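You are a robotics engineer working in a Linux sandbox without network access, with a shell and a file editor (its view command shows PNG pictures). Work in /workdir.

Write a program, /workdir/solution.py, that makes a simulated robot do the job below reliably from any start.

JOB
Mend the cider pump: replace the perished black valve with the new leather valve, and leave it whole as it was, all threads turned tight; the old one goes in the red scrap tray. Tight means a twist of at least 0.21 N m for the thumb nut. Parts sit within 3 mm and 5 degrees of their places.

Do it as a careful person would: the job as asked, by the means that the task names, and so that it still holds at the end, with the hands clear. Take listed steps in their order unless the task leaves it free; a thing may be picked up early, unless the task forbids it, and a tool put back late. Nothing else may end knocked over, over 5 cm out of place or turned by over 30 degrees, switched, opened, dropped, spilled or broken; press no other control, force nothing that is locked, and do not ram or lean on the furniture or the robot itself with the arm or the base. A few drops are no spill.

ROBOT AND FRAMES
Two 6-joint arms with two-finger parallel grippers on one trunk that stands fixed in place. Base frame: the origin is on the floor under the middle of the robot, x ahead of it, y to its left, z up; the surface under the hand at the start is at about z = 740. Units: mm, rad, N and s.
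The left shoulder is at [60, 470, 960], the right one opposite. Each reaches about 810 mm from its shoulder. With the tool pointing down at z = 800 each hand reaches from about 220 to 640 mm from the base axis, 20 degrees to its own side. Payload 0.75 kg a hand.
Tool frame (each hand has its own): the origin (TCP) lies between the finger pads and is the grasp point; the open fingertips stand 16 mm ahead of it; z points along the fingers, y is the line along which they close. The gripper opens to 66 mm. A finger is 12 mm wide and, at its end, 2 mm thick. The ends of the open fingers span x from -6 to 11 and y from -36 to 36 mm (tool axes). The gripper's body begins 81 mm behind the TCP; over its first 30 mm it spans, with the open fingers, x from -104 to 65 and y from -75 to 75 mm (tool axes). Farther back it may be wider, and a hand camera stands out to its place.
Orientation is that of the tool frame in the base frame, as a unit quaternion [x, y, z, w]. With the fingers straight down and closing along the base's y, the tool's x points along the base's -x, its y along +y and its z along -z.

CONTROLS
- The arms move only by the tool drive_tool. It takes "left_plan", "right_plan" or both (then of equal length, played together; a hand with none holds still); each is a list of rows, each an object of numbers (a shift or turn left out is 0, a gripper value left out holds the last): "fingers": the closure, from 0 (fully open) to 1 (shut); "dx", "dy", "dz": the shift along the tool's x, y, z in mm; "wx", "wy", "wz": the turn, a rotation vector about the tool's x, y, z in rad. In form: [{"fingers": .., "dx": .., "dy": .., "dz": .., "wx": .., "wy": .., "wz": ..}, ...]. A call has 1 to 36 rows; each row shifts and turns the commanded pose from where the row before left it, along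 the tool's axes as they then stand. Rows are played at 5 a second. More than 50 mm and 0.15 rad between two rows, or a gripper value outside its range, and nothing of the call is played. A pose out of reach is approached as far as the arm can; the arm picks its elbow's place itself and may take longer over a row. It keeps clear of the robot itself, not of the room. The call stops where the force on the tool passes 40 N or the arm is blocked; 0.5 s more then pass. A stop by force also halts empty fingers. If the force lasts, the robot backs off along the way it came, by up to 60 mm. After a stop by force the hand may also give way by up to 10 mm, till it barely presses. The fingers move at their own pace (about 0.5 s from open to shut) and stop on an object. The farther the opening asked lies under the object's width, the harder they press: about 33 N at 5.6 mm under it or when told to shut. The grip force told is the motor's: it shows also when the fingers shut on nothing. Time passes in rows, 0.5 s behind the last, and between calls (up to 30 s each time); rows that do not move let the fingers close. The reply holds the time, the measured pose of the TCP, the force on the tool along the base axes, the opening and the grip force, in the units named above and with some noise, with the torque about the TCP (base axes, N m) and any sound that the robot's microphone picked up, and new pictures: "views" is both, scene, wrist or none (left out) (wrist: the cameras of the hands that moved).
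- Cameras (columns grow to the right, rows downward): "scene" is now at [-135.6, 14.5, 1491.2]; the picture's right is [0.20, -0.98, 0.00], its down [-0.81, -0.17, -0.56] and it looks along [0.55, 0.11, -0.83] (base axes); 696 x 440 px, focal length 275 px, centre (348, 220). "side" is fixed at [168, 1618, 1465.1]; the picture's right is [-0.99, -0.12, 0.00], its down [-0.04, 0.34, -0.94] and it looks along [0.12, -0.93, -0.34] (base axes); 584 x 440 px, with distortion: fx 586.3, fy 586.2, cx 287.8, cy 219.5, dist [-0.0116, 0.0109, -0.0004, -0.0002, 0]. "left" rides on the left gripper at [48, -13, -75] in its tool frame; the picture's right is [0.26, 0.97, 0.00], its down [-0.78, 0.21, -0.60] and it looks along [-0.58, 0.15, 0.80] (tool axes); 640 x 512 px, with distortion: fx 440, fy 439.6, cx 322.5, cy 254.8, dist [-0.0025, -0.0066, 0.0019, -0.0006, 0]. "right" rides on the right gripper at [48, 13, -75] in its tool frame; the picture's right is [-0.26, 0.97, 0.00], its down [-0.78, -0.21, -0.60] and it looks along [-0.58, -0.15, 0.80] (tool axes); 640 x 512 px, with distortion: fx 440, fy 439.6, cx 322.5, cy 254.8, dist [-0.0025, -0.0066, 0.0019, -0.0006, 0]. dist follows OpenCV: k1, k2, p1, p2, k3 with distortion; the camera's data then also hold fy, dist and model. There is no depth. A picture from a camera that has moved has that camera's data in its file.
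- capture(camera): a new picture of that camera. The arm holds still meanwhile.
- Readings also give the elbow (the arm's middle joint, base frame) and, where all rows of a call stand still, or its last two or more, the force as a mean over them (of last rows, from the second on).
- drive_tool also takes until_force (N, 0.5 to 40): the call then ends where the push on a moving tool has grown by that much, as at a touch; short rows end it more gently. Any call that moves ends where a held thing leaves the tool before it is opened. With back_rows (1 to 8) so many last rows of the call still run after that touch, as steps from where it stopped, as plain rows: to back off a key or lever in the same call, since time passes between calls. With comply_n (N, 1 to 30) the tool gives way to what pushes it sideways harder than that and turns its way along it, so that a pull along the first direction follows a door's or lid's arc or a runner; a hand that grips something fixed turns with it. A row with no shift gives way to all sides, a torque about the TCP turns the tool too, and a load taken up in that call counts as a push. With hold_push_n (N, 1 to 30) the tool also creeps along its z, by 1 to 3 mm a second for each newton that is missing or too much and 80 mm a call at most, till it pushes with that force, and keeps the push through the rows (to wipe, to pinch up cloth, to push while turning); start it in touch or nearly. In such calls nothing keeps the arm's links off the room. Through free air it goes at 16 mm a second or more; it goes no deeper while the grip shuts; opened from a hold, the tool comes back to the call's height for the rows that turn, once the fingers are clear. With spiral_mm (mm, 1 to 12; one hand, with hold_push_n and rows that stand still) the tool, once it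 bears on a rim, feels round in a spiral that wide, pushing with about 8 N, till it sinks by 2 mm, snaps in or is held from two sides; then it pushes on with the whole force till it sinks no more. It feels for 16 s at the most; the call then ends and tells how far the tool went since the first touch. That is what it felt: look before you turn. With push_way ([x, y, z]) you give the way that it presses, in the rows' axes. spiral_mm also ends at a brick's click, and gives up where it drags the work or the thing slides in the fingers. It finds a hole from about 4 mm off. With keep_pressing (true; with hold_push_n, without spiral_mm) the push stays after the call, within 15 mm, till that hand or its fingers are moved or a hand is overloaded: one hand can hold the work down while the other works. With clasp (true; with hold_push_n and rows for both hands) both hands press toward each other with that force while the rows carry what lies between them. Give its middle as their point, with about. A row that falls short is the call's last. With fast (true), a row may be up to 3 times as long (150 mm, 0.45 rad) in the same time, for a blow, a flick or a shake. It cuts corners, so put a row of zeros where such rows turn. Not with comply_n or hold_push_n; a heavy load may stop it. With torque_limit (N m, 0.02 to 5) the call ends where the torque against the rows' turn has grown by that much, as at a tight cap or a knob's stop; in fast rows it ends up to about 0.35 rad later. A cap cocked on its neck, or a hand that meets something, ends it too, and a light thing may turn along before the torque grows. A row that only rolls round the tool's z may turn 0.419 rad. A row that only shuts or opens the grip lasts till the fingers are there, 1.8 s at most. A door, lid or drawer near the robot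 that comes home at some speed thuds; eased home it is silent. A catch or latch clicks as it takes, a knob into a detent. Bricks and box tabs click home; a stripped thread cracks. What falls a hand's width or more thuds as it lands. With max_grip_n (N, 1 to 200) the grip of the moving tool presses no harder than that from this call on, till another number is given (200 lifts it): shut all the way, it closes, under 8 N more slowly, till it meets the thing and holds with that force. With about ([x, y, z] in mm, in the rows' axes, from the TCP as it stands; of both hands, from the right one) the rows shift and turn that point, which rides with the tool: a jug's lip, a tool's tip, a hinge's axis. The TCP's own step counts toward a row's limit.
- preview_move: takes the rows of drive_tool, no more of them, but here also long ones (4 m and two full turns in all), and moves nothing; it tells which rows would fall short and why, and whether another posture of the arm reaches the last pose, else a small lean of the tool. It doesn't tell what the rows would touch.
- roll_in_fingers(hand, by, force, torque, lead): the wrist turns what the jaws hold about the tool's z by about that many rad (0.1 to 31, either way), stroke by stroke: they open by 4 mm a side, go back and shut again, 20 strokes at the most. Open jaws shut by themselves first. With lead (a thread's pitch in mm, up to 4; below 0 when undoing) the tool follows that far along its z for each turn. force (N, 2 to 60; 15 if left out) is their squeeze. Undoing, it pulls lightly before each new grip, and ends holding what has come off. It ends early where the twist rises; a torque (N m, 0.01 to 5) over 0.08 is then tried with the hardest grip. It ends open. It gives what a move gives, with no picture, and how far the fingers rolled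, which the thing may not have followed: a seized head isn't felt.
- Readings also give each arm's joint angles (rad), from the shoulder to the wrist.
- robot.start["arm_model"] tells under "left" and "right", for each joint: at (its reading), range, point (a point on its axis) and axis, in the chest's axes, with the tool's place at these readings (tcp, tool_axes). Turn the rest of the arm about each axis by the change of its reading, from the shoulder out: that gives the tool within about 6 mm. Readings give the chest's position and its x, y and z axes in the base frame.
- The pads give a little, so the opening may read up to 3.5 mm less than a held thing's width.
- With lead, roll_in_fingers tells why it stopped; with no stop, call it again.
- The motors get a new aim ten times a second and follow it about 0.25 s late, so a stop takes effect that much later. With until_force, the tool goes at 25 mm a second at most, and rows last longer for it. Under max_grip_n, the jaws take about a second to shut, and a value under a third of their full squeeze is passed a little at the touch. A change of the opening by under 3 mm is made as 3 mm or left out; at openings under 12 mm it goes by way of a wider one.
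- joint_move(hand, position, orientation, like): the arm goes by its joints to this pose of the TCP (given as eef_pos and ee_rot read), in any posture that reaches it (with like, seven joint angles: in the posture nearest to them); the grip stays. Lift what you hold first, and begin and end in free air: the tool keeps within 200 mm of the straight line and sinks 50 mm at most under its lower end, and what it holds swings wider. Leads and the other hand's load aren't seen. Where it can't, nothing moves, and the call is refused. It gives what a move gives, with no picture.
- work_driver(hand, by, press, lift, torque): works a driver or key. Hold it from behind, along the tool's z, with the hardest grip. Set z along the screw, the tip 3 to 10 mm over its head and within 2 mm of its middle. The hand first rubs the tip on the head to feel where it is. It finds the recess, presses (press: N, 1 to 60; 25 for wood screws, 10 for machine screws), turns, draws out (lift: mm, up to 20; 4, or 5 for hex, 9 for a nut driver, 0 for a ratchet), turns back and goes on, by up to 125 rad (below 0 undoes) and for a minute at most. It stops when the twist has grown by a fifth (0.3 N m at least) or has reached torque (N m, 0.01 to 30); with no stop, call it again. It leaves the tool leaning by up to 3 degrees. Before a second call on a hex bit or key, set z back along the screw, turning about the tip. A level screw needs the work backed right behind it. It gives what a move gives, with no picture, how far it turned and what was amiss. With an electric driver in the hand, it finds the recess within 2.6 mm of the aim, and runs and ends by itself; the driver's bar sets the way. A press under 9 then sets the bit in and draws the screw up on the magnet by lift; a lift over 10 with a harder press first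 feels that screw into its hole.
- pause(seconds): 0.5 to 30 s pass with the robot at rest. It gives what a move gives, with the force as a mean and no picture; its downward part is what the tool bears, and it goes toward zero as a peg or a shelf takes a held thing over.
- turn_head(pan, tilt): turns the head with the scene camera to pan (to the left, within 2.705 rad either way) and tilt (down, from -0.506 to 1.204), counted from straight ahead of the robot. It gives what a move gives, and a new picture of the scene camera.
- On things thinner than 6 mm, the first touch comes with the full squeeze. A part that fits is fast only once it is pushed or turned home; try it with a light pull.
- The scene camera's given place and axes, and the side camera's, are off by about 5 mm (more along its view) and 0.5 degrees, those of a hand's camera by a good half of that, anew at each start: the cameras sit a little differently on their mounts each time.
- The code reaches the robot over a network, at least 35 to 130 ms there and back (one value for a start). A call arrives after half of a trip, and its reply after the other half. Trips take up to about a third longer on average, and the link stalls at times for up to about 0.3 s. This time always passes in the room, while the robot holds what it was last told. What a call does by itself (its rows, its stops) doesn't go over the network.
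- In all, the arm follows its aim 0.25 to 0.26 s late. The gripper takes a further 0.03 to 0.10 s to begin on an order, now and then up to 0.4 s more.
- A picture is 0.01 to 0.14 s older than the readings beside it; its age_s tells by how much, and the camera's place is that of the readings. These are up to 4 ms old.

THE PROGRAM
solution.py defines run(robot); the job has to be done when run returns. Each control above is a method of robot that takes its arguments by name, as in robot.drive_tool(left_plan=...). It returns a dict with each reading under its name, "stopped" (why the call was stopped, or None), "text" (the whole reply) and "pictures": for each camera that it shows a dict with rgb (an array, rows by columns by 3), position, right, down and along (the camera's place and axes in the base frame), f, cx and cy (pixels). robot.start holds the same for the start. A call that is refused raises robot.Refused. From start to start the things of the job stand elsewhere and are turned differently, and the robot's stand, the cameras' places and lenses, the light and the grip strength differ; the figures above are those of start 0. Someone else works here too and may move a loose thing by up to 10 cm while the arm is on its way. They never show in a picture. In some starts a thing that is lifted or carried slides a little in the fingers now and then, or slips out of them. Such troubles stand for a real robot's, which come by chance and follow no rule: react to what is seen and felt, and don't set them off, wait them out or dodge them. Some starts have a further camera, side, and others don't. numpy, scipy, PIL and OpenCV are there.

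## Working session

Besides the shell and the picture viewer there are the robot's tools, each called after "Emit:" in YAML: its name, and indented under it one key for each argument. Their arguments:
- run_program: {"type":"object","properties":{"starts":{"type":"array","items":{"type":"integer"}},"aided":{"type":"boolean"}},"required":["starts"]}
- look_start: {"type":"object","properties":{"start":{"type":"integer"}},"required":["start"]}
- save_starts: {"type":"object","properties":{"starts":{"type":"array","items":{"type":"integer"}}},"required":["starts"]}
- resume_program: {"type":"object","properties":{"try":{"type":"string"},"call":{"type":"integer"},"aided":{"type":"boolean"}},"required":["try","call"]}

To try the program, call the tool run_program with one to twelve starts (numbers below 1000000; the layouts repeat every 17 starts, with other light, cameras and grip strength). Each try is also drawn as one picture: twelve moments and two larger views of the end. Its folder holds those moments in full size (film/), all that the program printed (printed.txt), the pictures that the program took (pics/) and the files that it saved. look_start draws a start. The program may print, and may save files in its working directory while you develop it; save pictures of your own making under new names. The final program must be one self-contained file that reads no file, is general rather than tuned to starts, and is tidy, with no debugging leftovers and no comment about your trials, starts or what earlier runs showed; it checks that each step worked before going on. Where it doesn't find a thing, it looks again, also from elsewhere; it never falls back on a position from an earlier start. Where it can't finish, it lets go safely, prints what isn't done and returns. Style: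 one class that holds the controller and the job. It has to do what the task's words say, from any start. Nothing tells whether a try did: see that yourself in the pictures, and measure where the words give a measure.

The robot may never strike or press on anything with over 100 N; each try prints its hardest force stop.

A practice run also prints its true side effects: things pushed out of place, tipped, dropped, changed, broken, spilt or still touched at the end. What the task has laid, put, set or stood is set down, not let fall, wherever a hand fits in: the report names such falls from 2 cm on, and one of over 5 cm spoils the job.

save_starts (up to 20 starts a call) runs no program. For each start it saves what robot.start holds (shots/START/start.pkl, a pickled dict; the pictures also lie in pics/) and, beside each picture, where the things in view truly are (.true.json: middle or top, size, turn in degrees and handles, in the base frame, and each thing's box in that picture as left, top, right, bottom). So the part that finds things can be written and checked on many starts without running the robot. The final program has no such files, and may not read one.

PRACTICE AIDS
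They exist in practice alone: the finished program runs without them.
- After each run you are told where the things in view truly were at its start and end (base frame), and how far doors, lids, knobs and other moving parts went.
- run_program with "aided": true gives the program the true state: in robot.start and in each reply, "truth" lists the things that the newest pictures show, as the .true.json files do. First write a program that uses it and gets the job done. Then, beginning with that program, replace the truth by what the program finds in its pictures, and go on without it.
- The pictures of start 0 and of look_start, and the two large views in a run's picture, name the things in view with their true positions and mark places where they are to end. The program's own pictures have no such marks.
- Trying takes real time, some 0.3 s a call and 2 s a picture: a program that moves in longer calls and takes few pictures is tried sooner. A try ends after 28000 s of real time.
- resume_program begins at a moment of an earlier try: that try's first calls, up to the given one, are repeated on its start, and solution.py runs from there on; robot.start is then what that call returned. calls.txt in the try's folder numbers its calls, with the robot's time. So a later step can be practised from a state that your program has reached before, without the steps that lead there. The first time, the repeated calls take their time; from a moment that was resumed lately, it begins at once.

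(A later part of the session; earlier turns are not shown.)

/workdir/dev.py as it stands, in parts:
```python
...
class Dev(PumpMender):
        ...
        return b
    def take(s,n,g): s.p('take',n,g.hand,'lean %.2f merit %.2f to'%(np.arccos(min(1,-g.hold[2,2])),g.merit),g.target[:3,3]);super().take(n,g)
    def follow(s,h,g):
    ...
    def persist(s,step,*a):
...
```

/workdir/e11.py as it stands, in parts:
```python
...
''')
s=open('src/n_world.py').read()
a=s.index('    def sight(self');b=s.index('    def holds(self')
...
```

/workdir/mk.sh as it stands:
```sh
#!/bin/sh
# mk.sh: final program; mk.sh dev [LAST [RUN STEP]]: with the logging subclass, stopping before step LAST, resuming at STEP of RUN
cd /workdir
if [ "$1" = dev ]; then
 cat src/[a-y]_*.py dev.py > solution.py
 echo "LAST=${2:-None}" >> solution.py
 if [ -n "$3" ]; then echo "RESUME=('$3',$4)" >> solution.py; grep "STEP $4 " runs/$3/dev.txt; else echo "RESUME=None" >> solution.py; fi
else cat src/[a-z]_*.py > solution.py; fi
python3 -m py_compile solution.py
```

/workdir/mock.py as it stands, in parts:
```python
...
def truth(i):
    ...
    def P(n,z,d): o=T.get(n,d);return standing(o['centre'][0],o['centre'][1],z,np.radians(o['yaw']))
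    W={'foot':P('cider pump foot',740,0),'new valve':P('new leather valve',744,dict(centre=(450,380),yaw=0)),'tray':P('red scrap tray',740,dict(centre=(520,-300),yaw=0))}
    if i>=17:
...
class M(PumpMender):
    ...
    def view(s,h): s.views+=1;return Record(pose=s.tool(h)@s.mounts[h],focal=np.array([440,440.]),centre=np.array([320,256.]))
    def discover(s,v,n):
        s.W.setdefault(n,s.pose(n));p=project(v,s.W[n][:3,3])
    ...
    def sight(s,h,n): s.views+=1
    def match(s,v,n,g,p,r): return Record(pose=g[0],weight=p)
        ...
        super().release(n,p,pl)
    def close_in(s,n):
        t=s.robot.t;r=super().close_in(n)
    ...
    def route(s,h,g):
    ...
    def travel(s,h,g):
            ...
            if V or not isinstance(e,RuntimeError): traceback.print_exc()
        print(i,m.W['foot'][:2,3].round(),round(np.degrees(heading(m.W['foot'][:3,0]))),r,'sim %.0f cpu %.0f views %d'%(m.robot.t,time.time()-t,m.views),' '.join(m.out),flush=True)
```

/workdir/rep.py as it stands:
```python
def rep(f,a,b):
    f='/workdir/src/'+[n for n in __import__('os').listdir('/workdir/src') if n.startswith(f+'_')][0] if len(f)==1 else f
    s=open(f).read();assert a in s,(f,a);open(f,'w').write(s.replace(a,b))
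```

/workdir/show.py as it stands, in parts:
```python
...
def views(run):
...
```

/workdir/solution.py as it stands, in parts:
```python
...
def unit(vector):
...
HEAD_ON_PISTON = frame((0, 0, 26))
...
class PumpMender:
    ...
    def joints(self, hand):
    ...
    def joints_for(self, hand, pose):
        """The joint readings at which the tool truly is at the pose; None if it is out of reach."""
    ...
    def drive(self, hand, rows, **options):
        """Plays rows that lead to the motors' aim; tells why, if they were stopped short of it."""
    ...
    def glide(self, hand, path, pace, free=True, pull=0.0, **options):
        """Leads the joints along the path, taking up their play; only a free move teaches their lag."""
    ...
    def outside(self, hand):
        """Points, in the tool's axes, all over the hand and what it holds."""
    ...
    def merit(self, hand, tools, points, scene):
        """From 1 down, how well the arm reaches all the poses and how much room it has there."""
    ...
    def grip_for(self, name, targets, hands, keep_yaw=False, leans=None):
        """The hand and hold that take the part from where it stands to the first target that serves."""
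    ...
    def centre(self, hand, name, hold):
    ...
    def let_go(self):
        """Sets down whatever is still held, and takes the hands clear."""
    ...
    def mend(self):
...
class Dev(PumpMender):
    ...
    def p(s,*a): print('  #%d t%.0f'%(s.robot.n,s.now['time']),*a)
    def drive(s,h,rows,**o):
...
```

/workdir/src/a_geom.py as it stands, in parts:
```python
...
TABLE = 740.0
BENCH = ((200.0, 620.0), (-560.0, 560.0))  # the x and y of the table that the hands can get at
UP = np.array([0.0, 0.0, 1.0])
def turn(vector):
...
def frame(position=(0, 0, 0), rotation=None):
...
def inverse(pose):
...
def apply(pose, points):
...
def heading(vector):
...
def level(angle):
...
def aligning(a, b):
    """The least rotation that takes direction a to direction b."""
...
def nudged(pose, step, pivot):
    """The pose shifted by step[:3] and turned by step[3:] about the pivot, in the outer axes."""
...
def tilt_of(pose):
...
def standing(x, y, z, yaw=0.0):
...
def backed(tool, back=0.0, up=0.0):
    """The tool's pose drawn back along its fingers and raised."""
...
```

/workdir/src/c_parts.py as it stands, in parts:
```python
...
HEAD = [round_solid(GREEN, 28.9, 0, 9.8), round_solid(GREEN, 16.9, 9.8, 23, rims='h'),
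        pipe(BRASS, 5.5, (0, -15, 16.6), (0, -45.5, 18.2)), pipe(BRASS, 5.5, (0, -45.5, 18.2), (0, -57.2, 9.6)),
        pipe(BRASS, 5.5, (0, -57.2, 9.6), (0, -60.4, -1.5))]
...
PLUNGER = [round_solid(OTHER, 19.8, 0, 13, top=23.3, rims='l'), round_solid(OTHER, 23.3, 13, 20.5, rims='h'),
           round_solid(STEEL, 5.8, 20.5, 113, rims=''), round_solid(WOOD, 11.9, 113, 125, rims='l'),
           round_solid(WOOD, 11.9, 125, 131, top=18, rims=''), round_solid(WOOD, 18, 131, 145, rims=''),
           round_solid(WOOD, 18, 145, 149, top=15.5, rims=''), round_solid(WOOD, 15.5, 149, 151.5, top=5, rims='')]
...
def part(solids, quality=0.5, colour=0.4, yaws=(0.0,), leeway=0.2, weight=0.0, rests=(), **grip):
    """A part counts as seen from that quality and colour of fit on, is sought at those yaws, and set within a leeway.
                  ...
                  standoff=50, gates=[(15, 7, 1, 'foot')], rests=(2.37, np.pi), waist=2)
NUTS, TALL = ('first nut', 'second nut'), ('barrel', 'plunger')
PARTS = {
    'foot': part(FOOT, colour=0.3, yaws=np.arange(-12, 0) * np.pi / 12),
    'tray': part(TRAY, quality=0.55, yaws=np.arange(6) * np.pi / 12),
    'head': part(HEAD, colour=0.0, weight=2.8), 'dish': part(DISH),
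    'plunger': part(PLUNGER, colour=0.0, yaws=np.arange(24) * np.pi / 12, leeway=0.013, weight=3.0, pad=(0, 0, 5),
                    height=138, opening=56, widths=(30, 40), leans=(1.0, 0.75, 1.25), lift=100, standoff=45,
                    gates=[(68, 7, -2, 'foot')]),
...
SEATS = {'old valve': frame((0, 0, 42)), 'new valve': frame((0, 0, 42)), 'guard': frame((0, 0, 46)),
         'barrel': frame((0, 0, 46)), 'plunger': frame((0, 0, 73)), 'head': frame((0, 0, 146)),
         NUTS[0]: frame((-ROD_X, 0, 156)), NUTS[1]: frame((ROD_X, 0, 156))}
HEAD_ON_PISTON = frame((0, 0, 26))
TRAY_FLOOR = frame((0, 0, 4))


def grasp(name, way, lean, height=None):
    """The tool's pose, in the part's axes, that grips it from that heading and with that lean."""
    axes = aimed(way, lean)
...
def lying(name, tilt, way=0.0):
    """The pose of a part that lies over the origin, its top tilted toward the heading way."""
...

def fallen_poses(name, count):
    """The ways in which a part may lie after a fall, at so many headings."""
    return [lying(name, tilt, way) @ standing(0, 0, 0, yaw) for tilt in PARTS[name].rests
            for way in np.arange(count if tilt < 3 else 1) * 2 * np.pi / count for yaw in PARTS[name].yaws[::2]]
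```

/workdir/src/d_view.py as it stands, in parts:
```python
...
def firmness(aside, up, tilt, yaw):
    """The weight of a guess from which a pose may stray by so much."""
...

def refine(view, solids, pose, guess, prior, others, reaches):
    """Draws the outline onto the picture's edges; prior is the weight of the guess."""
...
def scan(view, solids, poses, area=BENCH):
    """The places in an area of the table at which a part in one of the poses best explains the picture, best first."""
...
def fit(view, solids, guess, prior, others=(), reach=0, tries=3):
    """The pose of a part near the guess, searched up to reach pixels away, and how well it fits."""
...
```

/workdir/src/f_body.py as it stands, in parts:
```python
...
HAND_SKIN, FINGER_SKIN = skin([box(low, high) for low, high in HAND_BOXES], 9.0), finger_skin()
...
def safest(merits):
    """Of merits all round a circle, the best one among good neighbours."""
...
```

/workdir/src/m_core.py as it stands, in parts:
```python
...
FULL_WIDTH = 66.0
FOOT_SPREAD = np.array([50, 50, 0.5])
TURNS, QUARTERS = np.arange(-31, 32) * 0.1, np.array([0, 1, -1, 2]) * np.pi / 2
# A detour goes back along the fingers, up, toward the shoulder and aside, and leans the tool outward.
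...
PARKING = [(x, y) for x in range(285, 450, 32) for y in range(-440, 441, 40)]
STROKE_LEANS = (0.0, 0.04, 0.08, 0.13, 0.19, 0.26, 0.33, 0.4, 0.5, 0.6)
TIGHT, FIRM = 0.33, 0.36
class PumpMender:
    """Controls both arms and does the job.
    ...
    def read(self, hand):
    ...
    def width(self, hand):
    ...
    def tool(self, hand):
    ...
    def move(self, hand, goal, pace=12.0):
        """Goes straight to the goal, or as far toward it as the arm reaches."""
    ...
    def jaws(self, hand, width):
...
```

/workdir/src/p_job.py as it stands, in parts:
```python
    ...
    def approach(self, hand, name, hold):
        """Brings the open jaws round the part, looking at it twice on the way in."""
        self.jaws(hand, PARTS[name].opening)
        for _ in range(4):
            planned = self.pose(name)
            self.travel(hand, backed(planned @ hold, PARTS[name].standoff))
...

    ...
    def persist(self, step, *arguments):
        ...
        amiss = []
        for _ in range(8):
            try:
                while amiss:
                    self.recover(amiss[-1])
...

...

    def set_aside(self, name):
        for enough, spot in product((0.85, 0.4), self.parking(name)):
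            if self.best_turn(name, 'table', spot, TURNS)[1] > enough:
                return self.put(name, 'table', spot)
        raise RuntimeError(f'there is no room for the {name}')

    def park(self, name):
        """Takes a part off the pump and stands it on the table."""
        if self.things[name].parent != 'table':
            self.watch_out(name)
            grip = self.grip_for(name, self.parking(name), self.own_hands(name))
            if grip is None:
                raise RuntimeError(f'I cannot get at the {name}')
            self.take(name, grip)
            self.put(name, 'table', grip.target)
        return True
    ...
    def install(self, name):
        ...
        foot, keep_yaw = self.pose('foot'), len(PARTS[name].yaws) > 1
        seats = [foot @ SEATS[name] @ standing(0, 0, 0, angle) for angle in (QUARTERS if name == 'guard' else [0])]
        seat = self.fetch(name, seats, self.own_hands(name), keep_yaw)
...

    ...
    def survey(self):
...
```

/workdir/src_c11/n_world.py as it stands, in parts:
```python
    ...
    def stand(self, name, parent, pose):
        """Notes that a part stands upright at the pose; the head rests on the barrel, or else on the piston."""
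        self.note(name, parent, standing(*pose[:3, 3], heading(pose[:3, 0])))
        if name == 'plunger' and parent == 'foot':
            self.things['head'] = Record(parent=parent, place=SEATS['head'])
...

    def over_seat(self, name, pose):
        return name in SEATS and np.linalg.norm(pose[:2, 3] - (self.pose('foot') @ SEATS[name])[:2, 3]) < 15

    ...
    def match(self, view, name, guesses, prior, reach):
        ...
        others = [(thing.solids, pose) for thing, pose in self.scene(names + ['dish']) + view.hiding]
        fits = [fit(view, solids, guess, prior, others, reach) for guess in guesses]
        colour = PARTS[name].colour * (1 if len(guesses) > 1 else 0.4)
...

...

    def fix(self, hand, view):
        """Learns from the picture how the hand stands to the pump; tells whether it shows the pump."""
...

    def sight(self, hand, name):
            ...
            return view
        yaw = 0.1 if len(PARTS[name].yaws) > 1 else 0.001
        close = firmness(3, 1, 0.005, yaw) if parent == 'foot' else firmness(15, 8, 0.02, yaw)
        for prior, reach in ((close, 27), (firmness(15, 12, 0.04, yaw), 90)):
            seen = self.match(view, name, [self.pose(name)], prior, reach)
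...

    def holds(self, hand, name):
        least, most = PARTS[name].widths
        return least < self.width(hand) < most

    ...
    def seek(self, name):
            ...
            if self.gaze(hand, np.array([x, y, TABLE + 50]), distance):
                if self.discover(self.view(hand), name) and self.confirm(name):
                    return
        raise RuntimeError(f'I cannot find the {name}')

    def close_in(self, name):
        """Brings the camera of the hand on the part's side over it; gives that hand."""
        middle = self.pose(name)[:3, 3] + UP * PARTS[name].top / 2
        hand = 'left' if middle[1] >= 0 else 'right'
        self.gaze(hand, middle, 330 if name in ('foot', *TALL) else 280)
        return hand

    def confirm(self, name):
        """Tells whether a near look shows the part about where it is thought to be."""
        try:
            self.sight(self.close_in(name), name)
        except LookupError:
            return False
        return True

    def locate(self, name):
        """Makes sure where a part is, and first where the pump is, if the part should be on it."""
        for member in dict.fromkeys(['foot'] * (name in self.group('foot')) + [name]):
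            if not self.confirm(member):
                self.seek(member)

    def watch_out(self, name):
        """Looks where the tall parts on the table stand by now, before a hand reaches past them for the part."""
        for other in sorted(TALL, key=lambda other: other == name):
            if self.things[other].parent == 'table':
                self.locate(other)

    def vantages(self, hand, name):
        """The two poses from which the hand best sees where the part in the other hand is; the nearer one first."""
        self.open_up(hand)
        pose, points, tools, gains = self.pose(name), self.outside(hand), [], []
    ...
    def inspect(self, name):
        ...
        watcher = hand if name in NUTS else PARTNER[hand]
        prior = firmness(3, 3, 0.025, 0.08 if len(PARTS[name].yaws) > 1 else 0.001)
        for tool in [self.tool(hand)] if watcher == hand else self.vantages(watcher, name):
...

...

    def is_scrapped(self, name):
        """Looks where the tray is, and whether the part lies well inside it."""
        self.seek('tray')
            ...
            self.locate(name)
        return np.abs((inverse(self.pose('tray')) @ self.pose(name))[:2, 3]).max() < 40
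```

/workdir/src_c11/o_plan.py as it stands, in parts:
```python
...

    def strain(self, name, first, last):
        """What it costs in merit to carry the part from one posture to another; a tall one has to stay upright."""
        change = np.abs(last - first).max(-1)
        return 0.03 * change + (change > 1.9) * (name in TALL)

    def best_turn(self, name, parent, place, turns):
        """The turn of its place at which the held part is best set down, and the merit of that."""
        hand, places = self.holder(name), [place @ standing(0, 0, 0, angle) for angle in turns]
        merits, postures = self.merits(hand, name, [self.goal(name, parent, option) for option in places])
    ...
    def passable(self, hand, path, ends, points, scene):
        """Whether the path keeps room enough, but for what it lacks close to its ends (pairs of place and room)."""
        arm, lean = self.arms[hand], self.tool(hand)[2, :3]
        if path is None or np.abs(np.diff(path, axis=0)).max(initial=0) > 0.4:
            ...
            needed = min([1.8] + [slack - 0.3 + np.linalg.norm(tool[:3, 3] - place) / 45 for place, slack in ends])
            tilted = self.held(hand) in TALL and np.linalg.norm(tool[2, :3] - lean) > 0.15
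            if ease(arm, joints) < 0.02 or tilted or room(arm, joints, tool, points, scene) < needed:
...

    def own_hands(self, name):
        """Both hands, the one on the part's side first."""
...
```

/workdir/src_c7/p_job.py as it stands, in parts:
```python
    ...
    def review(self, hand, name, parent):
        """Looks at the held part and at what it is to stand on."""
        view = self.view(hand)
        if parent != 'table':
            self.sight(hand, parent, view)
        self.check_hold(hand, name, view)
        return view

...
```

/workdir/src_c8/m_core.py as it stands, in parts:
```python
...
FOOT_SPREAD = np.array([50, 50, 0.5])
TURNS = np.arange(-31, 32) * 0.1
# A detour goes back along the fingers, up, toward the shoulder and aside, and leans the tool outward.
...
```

```bash
cd /workdir && python3 - <<'E'
from rep import rep
rep('c',"""NUTS, TALL = ('first nut', 'second nut'), ('barrel', 'plunger')""","""NUTS, TALL = ('first nut', 'second nut'), ('barrel', 'plunger')
SMALL = (*NUTS, 'guard', 'old valve', 'new valve')
ALL_ROUND, QUARTERS = np.arange(24) * np.pi / 12, np.array([0, 1, -1, 2]) * np.pi / 2""")
rep('c',"'head': part(HEAD, colour=0.0, weight=2.8)","'head': part(HEAD, colour=0.0, yaws=ALL_ROUND, weight=2.8)")
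rep('c',"""part(PLUNGER, colour=0.0, yaws=np.arange(24) * np.pi / 12, leeway=0.013, weight=3.0, pad=(0, 0, 5),
                    height=138, opening=56,""","""part(PLUNGER, colour=0.0, yaws=ALL_ROUND, leeway=0.013, weight=3.0, pad=(0, 0, 5), height=138,
                    opening=56,""")
rep('c','''TRAY_FLOOR = frame((0, 0, 4))
''','''TRAY_FLOOR = frame((0, 0, 4))
# The poses in which a part looks the same as it stands.
ALIKE = {'guard': [standing(0, 0, 0, angle) for angle in QUARTERS],
         'barrel': [np.eye(4), frame(UP * 100, turn((np.pi, 0, 0)))]}
''')
rep('c','''def fallen_poses(name, count):
    """The ways in which a part may lie after a fall, at so many headings."""
''','''def upright_poses(name):
    return [standing(0, 0, 0, yaw) for yaw in PARTS[name].yaws]


def fallen_poses(name, count):
    """The poses in which a part may lie after a fall, at so many headings."""
''')
rep('m',"TURNS, QUARTERS = np.arange(-31, 32) * 0.1, np.array([0, 1, -1, 2]) * np.pi / 2","TURNS = np.arange(-31, 32) * 0.1")
rep('d','''def refine(view,''','''def spin_lock(pose):
    """The weight that keeps a round part from turning about its own axis."""
    axis = np.r_[0, 0, 0, pose[:3, 2]]
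    return 1e6 * np.outer(axis, axis)


def refine(view,''')
rep('n','''        """Notes that a part stands upright at the pose; the head rests on the barrel, or else on the piston."""
        self.note(name, parent, standing(*pose[:3, 3], heading(pose[:3, 0])))
''','''        """Notes that a part has come to rest near the pose; the head rests on the barrel, or else on the piston."""
        tilt = min((0.0, *PARTS[name].rests), key=lambda rest: abs(rest - tilt_of(pose)))
        axis = UP * np.cos(tilt) + level(heading(pose[:3, 2])) * np.sin(tilt)
        self.note(name, parent, frame(pose[:3, 3], aligning(pose[:3, 2], axis) @ pose[:3, :3]))
''')
rep('n','''    def over_seat(self''','''    def fallen(self, name):
        return tilt_of(self.pose(name)) > 0.4

    def middle(self, name):
        return apply(self.pose(name), UP * PARTS[name].top / 2)

    def over_seat(self''')
rep('n',"fits = [fit(view, solids, guess, prior, others, reach) for guess in guesses]","""fits = [fit(view, solids, guess, prior + spin_lock(guess) * (len(PARTS[name].yaws) == 1), others, reach)
                for guess in guesses]""")
s=open('src/n_world.py').read()
a=s.index("    def discover(");b=s.index("    def fix(")
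s=s[:a]+'''    def discover(self, view, name, poses, area=BENCH):
        """Searches the picture for a part that is on the table in one of the poses, and notes it if it is there."""
        guesses = scan(view, self.shape(name)[1], poses, area)[:4 if area is BENCH else 9]
        seen = self.match(view, name, guesses, firmness(25, 20, 0.08, 0.2), 24)
        if seen is None or abs(apply(seen.pose, PARTS[name].skin)[:, 2].min() - TABLE) > 50:
            return False
        pose = min(seen.pose @ ALIKE.get(name, [np.eye(4)]), key=lambda pose: np.linalg.norm(pose - self.pose(name)))
        if name == 'foot':
            self.belief[self.slots['foot']], pose[2, 3] = (*pose[:2, 3], heading(pose[:3, 0])), TABLE
            self.doubt[self.slots['foot'], self.slots['foot']] += np.diag(FOOT_SPREAD ** 2)
        self.stand(name, 'foot' if self.over_seat(name, pose) else 'table', pose)
        return True

'''+s[b:]
open('src/n_world.py','w').write(s)
rep('n','''        yaw = 0.1 if len(PARTS[name].yaws) > 1 else 0.001
        close = firmness(3, 1, 0.005, yaw) if parent == 'foot' else firmness(15, 8, 0.02, yaw)
        for prior, reach in ((close, 27), (firmness(15, 12, 0.04, yaw), 90)):''','''        close = firmness(3, 1, 0.005, 0.1) if parent == 'foot' else firmness(15, 8, 0.02, 0.1)
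        for prior, reach in ((close, 27), (firmness(15, 12, 0.04, 0.1), 90)):''')
rep('n',"prior = firmness(3, 3, 0.025, 0.08 if len(PARTS[name].yaws) > 1 else 0.001)","prior = firmness(3, 3, 0.025, 0.08)")
rep('n',"return least < self.width(hand) < most","return least < self.width(hand) < (FULL_WIDTH - 5 if self.fallen(name) else most)")
rep('n','''                if self.discover(self.view(hand), name) and self.confirm(name):
                    return
''','''                view = self.view(hand)
                for poses in filter(None, (upright_poses(name), fallen_poses(name, 6))):
                    if self.discover(view, name, poses) and self.confirm(name):
                        return
''')
s=open('src/n_world.py').read()
a=s.index("    def close_in(");b=s.index("    def watch_out(")
s=s[:a]+'''    def close_in(self, name):
        """Brings the camera of the hand on the part's side over it; gives that hand."""
        hand = 'left' if self.middle(name)[1] >= 0 else 'right'
        self.gaze(hand, self.middle(name), 330 if name in ('foot', *TALL) else 280)
        return hand

    def confirm(self, name):
        """Tells whether a near look shows the part about where it is thought to be; a nearer one, which way up."""
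        hand = self.close_in(name)
        try:
            self.sight(hand, name)
        except LookupError:
            return False
        if name in SMALL and self.things[name].parent == 'table' and 'dish' in self.things:
            middle = self.middle(name)
            self.gaze(hand, middle, 170)
            return self.discover(self.view(hand), name, upright_poses(name) + fallen_poses(name, 12),
                                 middle[:2, None] + (-20, 20))
        return True

    def locate(self, name):
        """Makes sure where a part is, and first the pump, if it should be on that; a fallen part is stood up."""
        for member in dict.fromkeys(['foot'] * (name in self.group('foot')) + [name]):
            if not self.confirm(member):
                self.seek(member)
        if self.fallen(name) and not (name == 'old valve' and self.in_tray(name)):
            self.stand_up(name)
            raise LookupError(name)

'''+s[b:]
open('src/n_world.py','w').write(s)
rep('n','''    def is_scrapped(self, name):
        """Looks where the tray is, and whether the part lies well inside it."""''','''    def in_tray(self, name):
        return np.abs(apply(inverse(self.pose('tray')), self.middle(name))[:2]).max() < 40

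    def is_scrapped(self, name):
        """Looks where the tray is, and whether the part lies well inside it."""''')
rep('n',"        return np.abs((inverse(self.pose('tray')) @ self.pose(name))[:2, 3]).max() < 40","        return self.in_tray(name)")
rep('o',"(change > 1.9) * (name in TALL)","(change > 1.9) * self.stays_upright(name)")
rep('o','''    def strain(self, name, first, last):
        """What it costs in merit to carry the part from one posture to another; a tall one has to stay upright."""''','''    def stays_upright(self, name):
        return name in TALL and not self.fallen(name)

    def strain(self, name, first, last):
        """What it costs in merit to carry the part from one posture to another."""''')
rep('o',"hand, places = self.holder(name), [place @ standing(0, 0, 0, angle) for angle in turns]","hand, places = self.holder(name), [nudged(place, np.r_[0, 0, 0, UP * angle], place[:3, 3]) for angle in turns]")
rep('o',"arm, lean = self.arms[hand], self.tool(hand)[2, :3]","arm, lean, steady = self.arms[hand], self.tool(hand)[2, :3], self.stays_upright(self.held(hand))")
rep('o',"tilted = self.held(hand) in TALL and np","tilted = steady and np")
rep('o','''    def own_hands(self''','''    def grip_for_fallen(self, name):
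        """The hand and hold across a fallen part's axis that leave the wrist most room to turn it up."""
        source, tilt = self.pose(name), tilt_of(self.pose(name))
        ways = TURNS if tilt > 3 else [heading(-source[2, :3])]
        for enough, (lean, side), hand in product((0.7, 0.35), FALLEN_LEANS, self.own_hands(name)):
            tools = [source @ grasp(name, way + np.pi * (side < 0), side * (tilt + lean), PARTS[name].waist)
                     for way in ways]
            low = apply(tools[0], FINGER_SKIN)[:, 2].min() - apply(source, PARTS[name].skin)[:, 2].min()
            tools = [backed(tool, max(0, 3.5 - low) / np.cos(lean)) for tool in tools]
            merits = self.merits(hand, name, tools)[0]
            if merits.max() > enough:
                return Record(hand=hand, hold=inverse(source) @ tools[safest(merits)], merit=merits.max())
        raise RuntimeError(f'I cannot get at the fallen {name}')

    def own_hands(self''')
rep('m','''STROKE_LEANS =''','''# How the tool leans toward a fallen part's top, and on which side it has its camera; the best come first.
FALLEN_LEANS = [(-0.6, 1), (-0.45, 1), (-0.85, -1), (-0.3, 1), (-0.6, -1), (-0.15, 1), (0, 1), (-0.3, -1), (0, -1),
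                (0.3, 1), (0.3, -1)]
STROKE_LEANS =''')
rep('p',"""        self.jaws(hand, PARTS[name].opening)
        for _ in range(4):
            planned = self.pose(name)""","""        self.jaws(hand, FULL_WIDTH if self.fallen(name) else PARTS[name].opening)
        for _ in range(4):
            planned = self.pose(name)""")
rep('p',"""        self.jaws(hand, PARTS[name].opening)
        self.move(hand, backed(self.tool(hand), 0.75""","""        self.jaws(hand, PARTS[name].opening if self.width(hand) < PARTS[name].opening + 4 else FULL_WIDTH)
        self.move(hand, backed(self.tool(hand), 0.75""")
rep('p','''        for _ in range(8):
            try:
                while amiss:''','''        for _ in range(12):
            try:
                while amiss:''')
rep('p','''    def set_aside(self, name):
        for enough, spot in product((0.85, 0.4), self.parking(name)):
            if self.best_turn(name, 'table', spot, TURNS)[1] > enough:
                return self.put(name, 'table', spot)
        raise RuntimeError(f'there is no room for the {name}')
''','''    def set_aside(self, name):
        """Sets the held part down on a free place; a fallen one as far up as the hand can turn it."""
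        hold, now = inverse(self.things[name].place), tilt_of(self.pose(name)) * self.fallen(name)
        for tilt in [*np.arange(0, min(now, 0.3 if name in TALL else np.pi), 0.15), now]:
            lie = lying(name, tilt) @ standing(0, 0, 0, -heading(hold[:3, 2]))
            if tilt == now or apply(lie @ hold, HAND_SKIN)[:, 2].min() > 8:
                for enough, spot in product((0.85, 0.4), self.parking(name)[:None if tilt == now else 25]):
                    if self.best_turn(name, 'table', spot @ lie, TURNS)[1] > enough:
                        return self.put(name, 'table', spot @ lie)
        raise RuntimeError(f'there is no room for the {name}')

    def stand_up(self, name):
        self.take(name, self.grip_for_fallen(name))
        self.set_aside(name)
''')
rep('p',"seats = [foot @ SEATS[name] @ standing(0, 0, 0, angle) for angle in (QUARTERS if name == 'guard' else [0])]","seats = [foot @ SEATS[name] @ same for same in (ALIKE[name] if name == 'guard' else [np.eye(4)])]")
rep('dev.py',"g.merit),g.target[:3,3])","g.merit),g.target[:3,3] if hasattr(g,'target') else 'FALLEN %.2f way %.2f'%(tilt_of(s.pose(n)),heading(s.pose(n)[:3,2])))")
rep('mock.py',"def discover(s,v,n):","def discover(s,v,n,*a):")
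E
cat > mock2.py <<'E'
# fallen parts: mock2.py name seed...
from mock import *
class F(M):
    def discover(s,v,n,*a): return True if 'dish' in s.things else super().discover(v,n)
    def release(s,n,p,pl):
        t=tilt_of(pl);h=s.holder(n);s.out.append('>t%.2f l%.2f'%(t,np.arccos(-s.tool(h)[2,2])*np.sign(-s.tool(h)[2,0])))
        super().release(n,p,pl)
        B={'barrel':[(.5,0),(9,np.pi/2)],'guard':[(.85,0),(1.95,np.pi/2),(9,np.pi)],'new valve':[(1.2,0),(2.6,2.37),(9,np.pi)]}.get(n,[(.66,0),(1.25,.91),(2.05,np.pi/2),(9,np.pi)])
        r=next(b for a,b in B if t<a);m=s.middle(n)
        s.note(n,'table',standing(m[0],m[1],740)@lying(n,r,heading(pl[:3,2])))
    def take(s,n,g):
        T=s.pose(n)@g.hold;s.out.append('%s l%.2f m%.1f'%(g.hand[0],np.arccos(-T[2,2])*np.sign(-T[2,0]),g.merit));PumpMender.take(s,n,g)
name=sys.argv[1]
for i in map(int,sys.argv[2:]):
    r=np.random.default_rng(i);m=F(i%17);m.survey();t=time.time();t0=m.robot.t
    order=[*NUTS,'plunger','barrel','guard']
    for n in order[:order.index(name)+1 if name in order else 5] if name not in NUTS else [name]:
        if n!=name: m.stand(n,'table',m.parking(n)[0])
    while 1:
        P=standing(r.uniform(250,480),r.uniform(-400,400),740)@lying(name,r.choice(PARTS[name].rests),r.uniform(-np.pi,np.pi))
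        if min(distance(th.solids,p,apply(P,PARTS[name].skin)).min() for th,p in m.scene([name]))>12: break
    m.note(name,'table',P);m.out=[]
    try: m.persist(lambda n:m.locate(name) or True,name);res='OK'
    except Exception as e:
        res='FAIL %r'%e
        if not isinstance(e,RuntimeError): import traceback;traceback.print_exc()
    print(i,P[:2,3].round(),'t%.2f w%.1f'%(tilt_of(P),heading(P[:3,2])),res,'sim %.0f cpu %.0f'%(m.robot.t-t0,time.time()-t),' '.join(o for o in m.out if 'RECOVER' not in o),flush=True)
E
export OMP_NUM_THREADS=1; timeout 500 python3 mock2.py 'first nut' $(seq 0 19) > m0.txt 2>&1 & timeout 500 python3 mock2.py barrel $(seq 0 19) > m1.txt 2>&1; wait; cut -c1-200 m0.txt m1.txt
```

```text
0 [251. 286.] t3.14 w-2.9 OK sim 71 cpu 9 l l-0.60 m1.0 >t1.65 l0.89 >(436,240) l l-0.15 m1.0 >t0.60 l0.82 >(440,240)
/workdir/mock2.py:12: RuntimeWarning: invalid value encountered in arccos
  T=s.pose(n)@g.hold;s.out.append('%s l%.2f m%.1f'%(g.hand[0],np.arccos(-T[2,2])*np.sign(-T[2,0]),g.merit));PumpMender.take(s,n,g)
1 [374. 358.] t0.91 w2.8 OK sim 41 cpu 6 l lnan m1.0 >t0.15 l-0.76 >(411,440)
2 [ 318. -156.] t1.57 w-2.6 OK sim 74 cpu 8 r lnan m0.8 >t0.75 l0.83 >(438,-320) r l-0.60 m1.0 >t0.00 l0.30 >(445,-320)
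3 [ 264. -214.] t0.91 w0.5 OK sim 40 cpu 6 r l-0.30 m1.0 >t0.00 l0.61 >(285,-200)
4 [390. -99.] t3.14 w1.9 OK sim 70 cpu 9 r l-0.60 m1.0 >t1.65 l0.90 >(436,-160) r l-0.15 m1.0 >t0.60 l0.82 >(440,-160)
5 [433. 255.] t1.57 w-1.3 OK sim 42 cpu 6 l l-0.45 m1.0 >t0.30 l0.82 >(442,240)
6 [ 374. -125.] t3.14 w-0.8 OK sim 66 cpu 9 r l-0.60 m1.0 >t1.65 l0.90 >(436,-160) r l-0.15 m1.0 >t0.60 l0.82 >(440,-160)
7 [395. 327.] t1.57 w-1.7 OK sim 44 cpu 6 l l-0.60 m0.9 >t0.15 l0.82 >(443,280)
8 [327. 383.] t0.91 w1.8 OK sim 42 cpu 6 l l-0.60 m1.0 >t0.00 l0.32 >(349,400)
9 [420. 325.] t1.57 w2.3 OK sim 45 cpu 6 l l-0.15 m0.9 >t0.60 l0.82 >(440,320)
10 [ 368. -291.] t3.14 w1.2 OK sim 73 cpu 8 r l-0.60 m1.0 >t1.65 l0.90 >(436,-400) r l-0.60 m1.0 >t0.15 l0.82 >(443,-400)
11 [288.   1.] t1.57 w-3.0 OK sim 74 cpu 9 r l0.00 m1.0 >t0.75 l0.83 >(438,-160) r l-0.30 m0.8 >t0.00 l0.61 >(445,-160)
12 [311. 364.] t0.91 w-2.0 OK sim 41 cpu 6 l l-0.60 m1.0 >t0.00 l0.30 >(445,400)
13 [268. 357.] t3.14 w0.7 OK sim 72 cpu 9 l l-0.60 m1.0 >t1.65 l0.88 >(436,400) l l-0.60 m1.0 >t0.15 l0.81 >(443,400)
14 [ 446. -117.] t0.91 w2.3 OK sim 40 cpu 6 r l-0.45 m1.0 >t0.00 l0.46 >(445,-160)
15 [ 380. -292.] t1.57 w1.4 OK sim 40 cpu 6 r l-0.60 m1.0 >t0.15 l0.81 >(379,-280)
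16 [380. -55.] t3.14 w-1.0 OK sim 67 cpu 9 r l-0.60 m1.0 >t1.65 l0.90 >(372,-160) r l-0.45 m1.0 >t0.30 l0.82 >(378,-160)
17 [ 438. -265.] t1.57 w-0.8 OK sim 36 cpu 5 r l-0.15 m1.0 >t0.60 l0.83 >(440,-320)
18 [342. 174.] t3.14 w-2.6 OK sim 72 cpu 10 l l-0.60 m1.0 >t1.65 l0.88 >(340,200) l l-0.60 m1.0 >t0.15 l0.81 >(347,240)
19 [355. 344.] t1.57 w-2.8 OK sim 42 cpu 6 l l0.60 m1.0 >t0.30 l-0.68 >(442,240)
0 [296. 225.] t1.57 w2.6 OK sim 71 cpu 8 l l0.00 m0.7 >t1.58 l-0.01 >(235,280) l l-0.60 m1.0 >t0.00 l0.96 >(285,280)
1 [399. 400.] t1.57 w-2.2 OK sim 39 cpu 6 l l-0.60 m1.0 >t0.00 l0.96 >(285,240)
2 [ 330. -207.] t1.57 w2.0 OK sim 37 cpu 4 r l-0.60 m1.0 >t0.00 l0.96 >(413,-440)
3 [ 286. -258.] t1.57 w1.9 OK sim 36 cpu 6 r l-0.15 m1.0 >t0.15 l1.26 >(277,-240)
4 [380. 354.] t1.57 w2.7 OK sim 69 cpu 10 l l-0.00 m1.0 >t1.58 l0.01 >(235,320) l l-0.60 m1.0 >t0.00 l0.96 >(285,280)
5 [ 279. -323.] t1.57 w-0.7 OK sim 66 cpu 6 r l0.30 m0.9 >t1.57 l0.30 >(395,-440) r l-0.60 m1.0 >t0.00 l0.96 >(445,-440)
6 [303. 353.] t1.57 w0.8 OK sim 35 cpu 6 l l-0.60 m1.0 >t0.00 l0.96 >(349,440)
7 [266. 209.] t1.57 w1.9 OK sim 68 cpu 8 l l-0.30 m0.7 >t1.57 l-0.30 >(267,280) l l-0.60 m1.0 >t0.00 l0.96 >(285,280)
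8 [304. 435.] t1.57 w-1.1 OK sim 36 cpu 6 l l-0.60 m1.0 >t0.00 l0.96 >(285,280)
/workdir/mock2.py:12: RuntimeWarning: invalid value encountered in arccos
  T=s.pose(n)@g.hold;s.out.append('%s l%.2f m%.1f'%(g.hand[0],np.arccos(-T[2,2])*np.sign(-T[2,0]),g.merit));PumpMender.take(s,n,g)
9 [301. 259.] t1.57 w3.0 OK sim 69 cpu 8 l lnan m1.0 >t1.58 l-0.01 >(235,320) l l-0.60 m1.0 >t0.00 l0.96 >(317,320)
10 [290. 375.] t1.57 w-1.7 OK sim 37 cpu 5 l l-0.60 m0.9 >t0.00 l0.96 >(285,200)
11 [ 302. -303.] t1.57 w2.7 OK sim 39 cpu 4 r l-0.15 m0.8 >t0.15 l1.26 >(277,-240)
12 [326. 404.] t1.57 w-2.0 OK sim 39 cpu 7 l l-0.60 m1.0 >t0.00 l0.96 >(317,360)
13 [ 357. -355.] t1.57 w2.8 OK sim 35 cpu 4 r l0.60 m0.9 >t0.00 l-0.98 >(285,-280)
14 [ 337. -258.] t1.57 w0.9 OK sim 34 cpu 4 r l-0.60 m1.0 >t0.00 l0.96 >(285,-240)
15 [ 401. -249.] t1.57 w1.9 OK sim 34 cpu 5 r l-0.60 m1.0 >t0.00 l0.96 >(285,-240)
16 [422. -28.] t1.57 w-2.6 OK sim 40 cpu 5 r l0.85 m0.7 >t0.00 l-0.71 >(445,-440)
17 [ 214. -227.] t1.57 w0.7 OK sim 34 cpu 4 r l-0.60 m1.0 >t0.00 l0.97 >(445,-440)
18 [223. 356.] t1.57 w0.4 OK sim 38 cpu 5 l l-0.60 m1.0 >t0.00 l0.96 >(285,280)
19 [339. 390.] t1.57 w-1.4 OK sim 37 cpu 5 l l-0.60 m1.0 >t0.00 l0.96 >(285,240)
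```

```bash
cd /workdir && export OMP_NUM_THREADS=1; timeout 300 python3 mock2.py 'guard' $(seq 0 9) > m0.txt 2>/dev/null & timeout 300 python3 mock2.py 'new valve' $(seq 0 9) > m1.txt 2>/dev/null; wait; cut -c1-200 m0.txt m1.txt; python3 - <<'E'
from show import *
V=views('042_start33')
for o in V[36].truth: print(o)
E
```

```text
0 [251. 286.] t3.14 w-2.9 OK sim 83 cpu 11 l l-0.60 m1.0 >t1.50 l1.02 >(271,240) l l-0.15 m0.8 >t0.45 l0.96 >(279,240)
1 [381. 356.] t1.57 w2.8 OK sim 40 cpu 6 l l0.00 m1.0 >t0.75 l-0.82 >(339,400)
2 [ 321. -154.] t1.57 w-2.6 OK sim 43 cpu 6 r l-0.15 m0.8 >t0.45 l0.97 >(311,-200)
3 [ 258. -217.] t1.57 w0.5 OK sim 39 cpu 6 r l-0.30 m1.0 >t0.30 l0.96 >(281,-240)
4 [390. -99.] t3.14 w1.9 OK sim 75 cpu 10 r l-0.60 m1.0 >t1.50 l1.05 >(335,-160) r l-0.30 m0.9 >t0.30 l0.97 >(345,-160)
5 [432. 260.] t1.57 w-1.3 OK sim 43 cpu 7 l l-0.45 m1.0 >t0.15 l0.96 >(282,240)
6 [ 374. -125.] t3.14 w-0.8 OK sim 74 cpu 8 r l-0.60 m1.0 >t1.50 l1.03 >(335,-160) r l-0.30 m0.9 >t0.30 l0.97 >(345,-160)
7 [394. 318.] t3.14 w-1.7 OK sim 77 cpu 10 l l-0.60 m1.0 >t1.50 l1.03 >(335,320) l l-0.60 m1.0 >t0.00 l0.96 >(349,320)
8 [328. 377.] t1.57 w1.8 OK sim 44 cpu 7 l l-0.60 m1.0 >t0.00 l0.98 >(349,360)
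9 [ 461. -379.] t3.14 w-0.1 FAIL RuntimeError('I cannot get at the fallen guard') sim 40 cpu 4 r l-0.60 m1.0 >t1.50 l1.03 >(431,-440)
0 [279. 136.] t3.14 w0.7 FAIL RuntimeError('it went wrong too often with the new valve') sim 430 cpu 48 l l-0.60 m1.0 >t1.50 l1.03 >(276,160) l l-0.15 m1.0 >t1.20 l1.02 >(276,160) l l-0.15 m1.0 >t1.20
1 [374. 358.] t2.37 w2.8 OK sim 75 cpu 11 l l0.00 m1.0 >t1.50 l-0.87 >(340,400) l l-0.60 m1.0 >t0.75 l1.00 >(374,440)
2 [ 315. -158.] t2.37 w-2.6 OK sim 74 cpu 9 r l-0.15 m1.0 >t1.20 l1.02 >(308,-200) r l0.60 m1.0 >t1.05 l-0.71 >(309,-200)
3 [282. 192.] t2.37 w-0.7 OK sim 43 cpu 6 l l-0.60 m1.0 >t0.75 l1.01 >(278,200)
4 [390. -99.] t3.14 w1.9 OK sim 77 cpu 8 r l-0.60 m1.0 >t1.50 l1.05 >(340,-160) r l-0.60 m1.0 >t0.75 l1.01 >(342,-160)
5 [434. 252.] t2.37 w-1.3 OK sim 51 cpu 8 l l-0.45 m1.0 >t0.90 l1.01 >(278,-120)
6 [ 374. -125.] t3.14 w-0.8 OK sim 76 cpu 8 r l-0.60 m1.0 >t1.50 l1.03 >(340,-160) r l-0.60 m1.0 >t0.75 l1.01 >(342,-160)
7 [394. 318.] t3.14 w-1.7 OK sim 83 cpu 10 l l-0.60 m1.0 >t1.50 l1.03 >(340,320) l l-0.60 m1.0 >t0.75 l1.01 >(342,320)
8 [327. 384.] t2.37 w1.8 OK sim 44 cpu 8 l l-0.60 m1.0 >t0.75 l1.02 >(374,440)
9 [ 461. -379.] t3.14 w-0.1 OK sim 75 cpu 8 r l-0.60 m1.0 >t1.50 l1.03 >(372,-200) r l-0.60 m1.0 >t0.75 l1.01 >(374,-200)
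{'name': 'cider pump foot', 'centre': [308.0, 69.0, 822.0], 'size': [220.0, 150.0, 163.0], 'yaw': -130.0, 'tilt': 0, 'foot_top_z': [740.0, 903.0]}
{'name': 'new leather valve', 'centre': [450.0, 390.0, 753.0], 'size': [54.0, 54.0, 18.0], 'yaw': -90.0, 'tilt': 0, 'foot_top_z': [744.0, 762.0]}
{'name': 'copper barrel', 'centre': [290.0, -296.0, 767.0], 'size': [56.0, 56.0, 100.0], 'yaw': -142.0, 'tilt': 90, 'foot_top_z': [729.0, 806.0]}
{'name': 'pump plunger', 'centre': [317.0, -396.0, 802.0], 'size': [47.0, 47.0, 125.0], 'yaw': 98.0, 'tilt': 0, 'foot_top_z': [740.0, 865.0]}
{'name': 'pump head', 'centre': [331.0, -386.0, 779.0], 'size': [140.0, 94.0, 27.0], 'yaw': 128.0, 'tilt': 0, 'foot_top_z': [766.0, 792.0]}
{'name': 'thumb nut', 'centre': [442.0, 207.0, 749.0], 'size': [28.0, 28.0, 18.0], 'yaw': 113.0, 'tilt': 0, 'foot_top_z': [740.0, 758.0]}
{'name': 'thumb nut', 'centre': [324.0, -190.0, 749.0], 'size': [28.0, 28.0, 18.0], 'yaw': 33.0, 'tilt': 0, 'foot_top_z': [740.0, 758.0]}
{'name': 'plunger grip', 'centre': [317.0, -396.0, 873.0], 'size': [36.0, 36.0, 39.0], 'yaw': 98.0, 'tilt': 0, 'foot_top_z': [853.0, 892.0]}
{'name': 'red scrap tray', 'top': [514.0, -207.0, 744.0], 'size': [120.0, 120.0], 'yaw': -94.0}
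{'name': 'white spares dish', 'centre': [450.0, 390.0, 746.0], 'size': [120.0, 120.0, 12.0], 'yaw': -90.0, 'tilt': 0, 'foot_top_z': [740.0, 752.0]}
```

```bash
cd /workdir && python3 - <<'E'
from rep import rep
rep('o',"""        here, scene, places = self.pose(name)[:2, 3], self.scene(self.group(name)), []
""","""        here, scene, places = self.pose(name)[:2, 3], self.scene(self.group(name)), []
        if self.fallen(name):
            here = np.array([310, 340 * np.sign(here[1])])
""")
E
cat > drop.py <<'E'

# ---- practice only: drops made on purpose, to test the recovery
class Drop(Dev):
    dropped=()
    def let_fall(s,h,n,low,high):
        r=s.rng;T=s.tool(h)
        for _ in range(30):
            G=nudged(T,np.r_[0,0,r.uniform(25,55),level(r.uniform(0,6.3))*r.uniform(low,high)],T[:3,3])
            if s.merit(h,[G],s.outside(h),s.scene(s.group(h)))>.6 and np.abs(s.joints_for(h,G)-s.joints(h)).max()<1.5:
                s.move(h,backed(T,up=25));s.move(h,G);break
        s.p('DROP',n,s.middle(n),'tilt %.2f'%tilt_of(s.pose(n)))
    def follow(s,h,g):
        n=s.held(h)
        if n and n not in s.dropped and n!='plunger':
            s.dropped+=(n,)
            if n=='barrel' or s.rng.random()<.55 and n!='new valve' and n!='old valve':
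                super().follow(h,g);s.let_fall(h,n,.55,.9)
            elif 'valve' in n and s.rng.random()<.5: s.let_fall(h,n,.6,1.2)
            else:
                path=sum(s.route(h,g),[]);s.glide(h,path[:max(1,int(len(path)*s.rng.uniform(.25,1)))],30);s.p('DROP on way',n,s.middle(n))
            s.jaws(h,66);s.move(h,backed(s.tool(h),15));s.jaws(h,0)
        super().follow(h,g)
    def discover(s,v,n,poses,area=BENCH):
        r=super().discover(v,n,poses,area);s.p('discover',n,len(poses),r,'tilt %.2f'%tilt_of(s.pose(n)));return r
    def release(s,n,p,pl): s.p('release',n,'tilt %.2f'%tilt_of(pl));super().release(n,p,pl)
    def true_plunger(s,tag):
        for cam in ('scene','left','right'):
            s.robot.capture(camera=cam);T={o['name']:o for o in s.robot.truth if 'centre' in o}
            if 'plunger grip' in T and 'pump plunger' in T: break
        else: s.p('TRUE',tag,'unseen',list(T));return None
        a,b=np.array(T['pump plunger']['centre']),np.array(T['plunger grip']['centre']);z=unit(b-a)
        P=frame(b-132.5*z,aligning(UP,z));H=T.get('pump head')
        s.p('TRUE',tag,'knob',b,'tilt',T['pump plunger']['tilt'],'way %.2f'%heading(z),H and ('head',apply(inverse(P),H['centre']),H['centre'][2],H['tilt']))
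        return P
    def topple(s,_):
        n='plunger';s.watch_out(n);g=s.grip_for(n,[s.pose(n)],s.own_hands(n));s.take(n,g);h=g.hand
        s.move(h,backed(s.tool(h),up=25));s.let_fall(h,n,.35,.6)
        s.jaws(h,66);s.stand(n,'table',standing(*s.middle(n)[:2],740));s.move(h,backed(s.tool(h),30,40))
        P=s.true_plunger('fell')
        if P is None or tilt_of(P)<.3: return True
        s.note(n,'table',P);m=s.middle(n);h='left' if m[1]>0 else 'right'
        for d in (450,330,240):
            if s.gaze(h,m,d): s.view(h)
        PARTS[n].waist=138;s.things.pop('head')
        PARTS['knob']=part(PLUNGER[3:])
        global FALLEN_LEANS
        FALLEN_LEANS=[(0,1),(-.3,1),(0,-1),(.3,1),(.3,-1)]
        g=s.grip_for_fallen(n);h=g.hand;s.jaws(h,66);s.travel(h,backed(P@g.hold,45));v=s.view(h)
        f=fit(v,PLUNGER[2:],P,firmness(10,6,.02,.05)+spin_lock(P),(),45);s.p('knob fit q%.2f'%f.quality,apply(f.pose,UP*138)-apply(P,UP*138))
        if f.quality>.4: P=f.pose;s.note(n,'table',P)
        s.move(h,backed(P@g.hold,2));s.centre(h,n,g.hold);s.p('width',s.jaws(h,0))
        s.move(h,backed(s.tool(h),up=165),pace=8);s.view(h);s.true_plunger('hang');s.p('tool',s.tool(h)[:3,3],s.width(h))
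        s.drive(h,[{'fingers':1.0},{},{}],max_grip_n=18);s.true_plunger('hang18');s.p('grip',s.now[h+'_gripper_force'],s.width(h))
        s.drive(h,[{'fingers':1.0},{},{}],max_grip_n=11);Q=s.true_plunger('hang11');s.p('grip',s.now[h+'_gripper_force'],s.width(h))
        s.drive(h,[{'fingers':1.0},{}],max_grip_n=200)
        s.note(n,h,frame(apply(s.tool(h),PARTS[n].pad)-UP*138));s.things['head']=Record(parent=n,place=HEAD_ON_PISTON)
        try: s.set_aside(n)
        except LookupError: pass
        s.true_plunger('set');s.view(h)
        return True
    def steps(s): return super().steps()+[('topple',s.topple,'plunger')]
    def persist(s,step,*a):
        s.nrec=0
        try: super().persist(step,*a)
        except RuntimeError as e:
            s.p('Stopped step:',e)
            s.let_go()
def run(robot):
    import sys,os,io,contextlib
    d=Drop(robot);buf=io.StringIO();d.rng=np.random.default_rng(int(abs(robot.start['left_eef_pos'][0])*1000))
    try:
        with contextlib.redirect_stdout(buf):
            try: d.mend()
            except Exception: print(traceback.format_exc())
    finally:
        t=buf.getvalue();open('dev.txt','w').write(t);pickle.dump(dict(log=d.log,marks=d.marks,calls=d.calls,arms=d.arms),open('log.pkl','wb'))
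        print('t%.0f'%d.now['time'],' | '.join([l.strip()[:110] for l in t.split('\n') if any(k in l for k in ('Stopped','Error','could not'))][:5]))
E
sh mk.sh dev 8 && cat drop.py >> solution.py && python3 -m py_compile solution.py; export OMP_NUM_THREADS=1; (timeout 300 python3 mock2.py 'guard' 9 0 3 ; timeout 300 python3 mock2.py 'new valve' 0 1 2 11 12 13 14) > m0.txt 2>/dev/null & timeout 300 python3 mock.py 4 > m1.txt 2>&1; wait; cut -c1-250 m0.txt m1.txt
```

```text
9 [ 461. -379.] t3.14 w-0.1 OK sim 76 cpu 9 r l-0.60 m1.0 >t1.50 l1.03 >(367,-200) r l-0.60 m1.0 >t0.00 l0.96 >(381,-200)
0 [251. 286.] t3.14 w-2.9 OK sim 80 cpu 11 l l-0.60 m1.0 >t1.50 l1.02 >(303,280) l l-0.15 m0.8 >t0.45 l0.97 >(311,280)
3 [ 258. -217.] t1.57 w0.5 OK sim 39 cpu 8 r l-0.30 m1.0 >t0.30 l0.96 >(281,-240)
0 [279. 136.] t3.14 w0.7 FAIL RuntimeError('it went wrong too often with the new valve') sim 430 cpu 81 l l-0.60 m1.0 >t1.50 l1.03 >(276,360) l l0.00 m0.8 >t1.35 l1.02 >(276,160) l l-0.15 m1.0 >t1.20 l1.01 >(276,160) l l-0.15 m1.0 >t1.20 l1.01 >(276,
1 [374. 358.] t2.37 w2.8 OK sim 78 cpu 12 l l0.00 m1.0 >t1.50 l-0.87 >(308,320) l l-0.60 m1.0 >t0.75 l1.00 >(342,360)
2 [ 315. -158.] t2.37 w-2.6 FAIL RuntimeError('it went wrong too often with the new valve') sim 400 cpu 52 r l-0.15 m1.0 >t1.20 l1.01 >(308,-240) r l-0.15 m1.0 >t1.20 l1.01 >(308,-240) r l-0.15 m1.0 >t1.20 l1.01 >(308,-240) r l-0.15 m1.0 >t1.20 l1.01
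11 [280.  -1.] t3.14 w-3.0 FAIL RuntimeError('it went wrong too often with the new valve') sim 386 cpu 62 r l-0.60 m1.0 >t1.50 l1.04 >(340,-320) r l-0.00 m1.0 >t1.35 l1.02 >(340,-320) r l-0.00 m1.0 >t1.35 l1.02 >(340,-320) r l-0.00 m1.0 >t1.35 l1.02 
12 [310. 363.] t2.37 w-2.0 OK sim 46 cpu 20 l l-0.60 m1.0 >t0.75 l1.00 >(278,320)
4 [394.  75.] -79 OK sim 1122 cpu 90 views 147 roll 1.1/0.00 >(413,240) slide!22/20 >(317,280) plu:l1.0 m1.0 >(285,440) bar:l0.9 m1.0 >(349,360) gua:r0.8 m0.9 >(381,-160) old:r0.6 m1.0 new:l0.6 m1.0 eye1.1/0.4+2.2/0.4 gua:r0.8 m0.9 eye-1.5/0.0+-2.4/0
```

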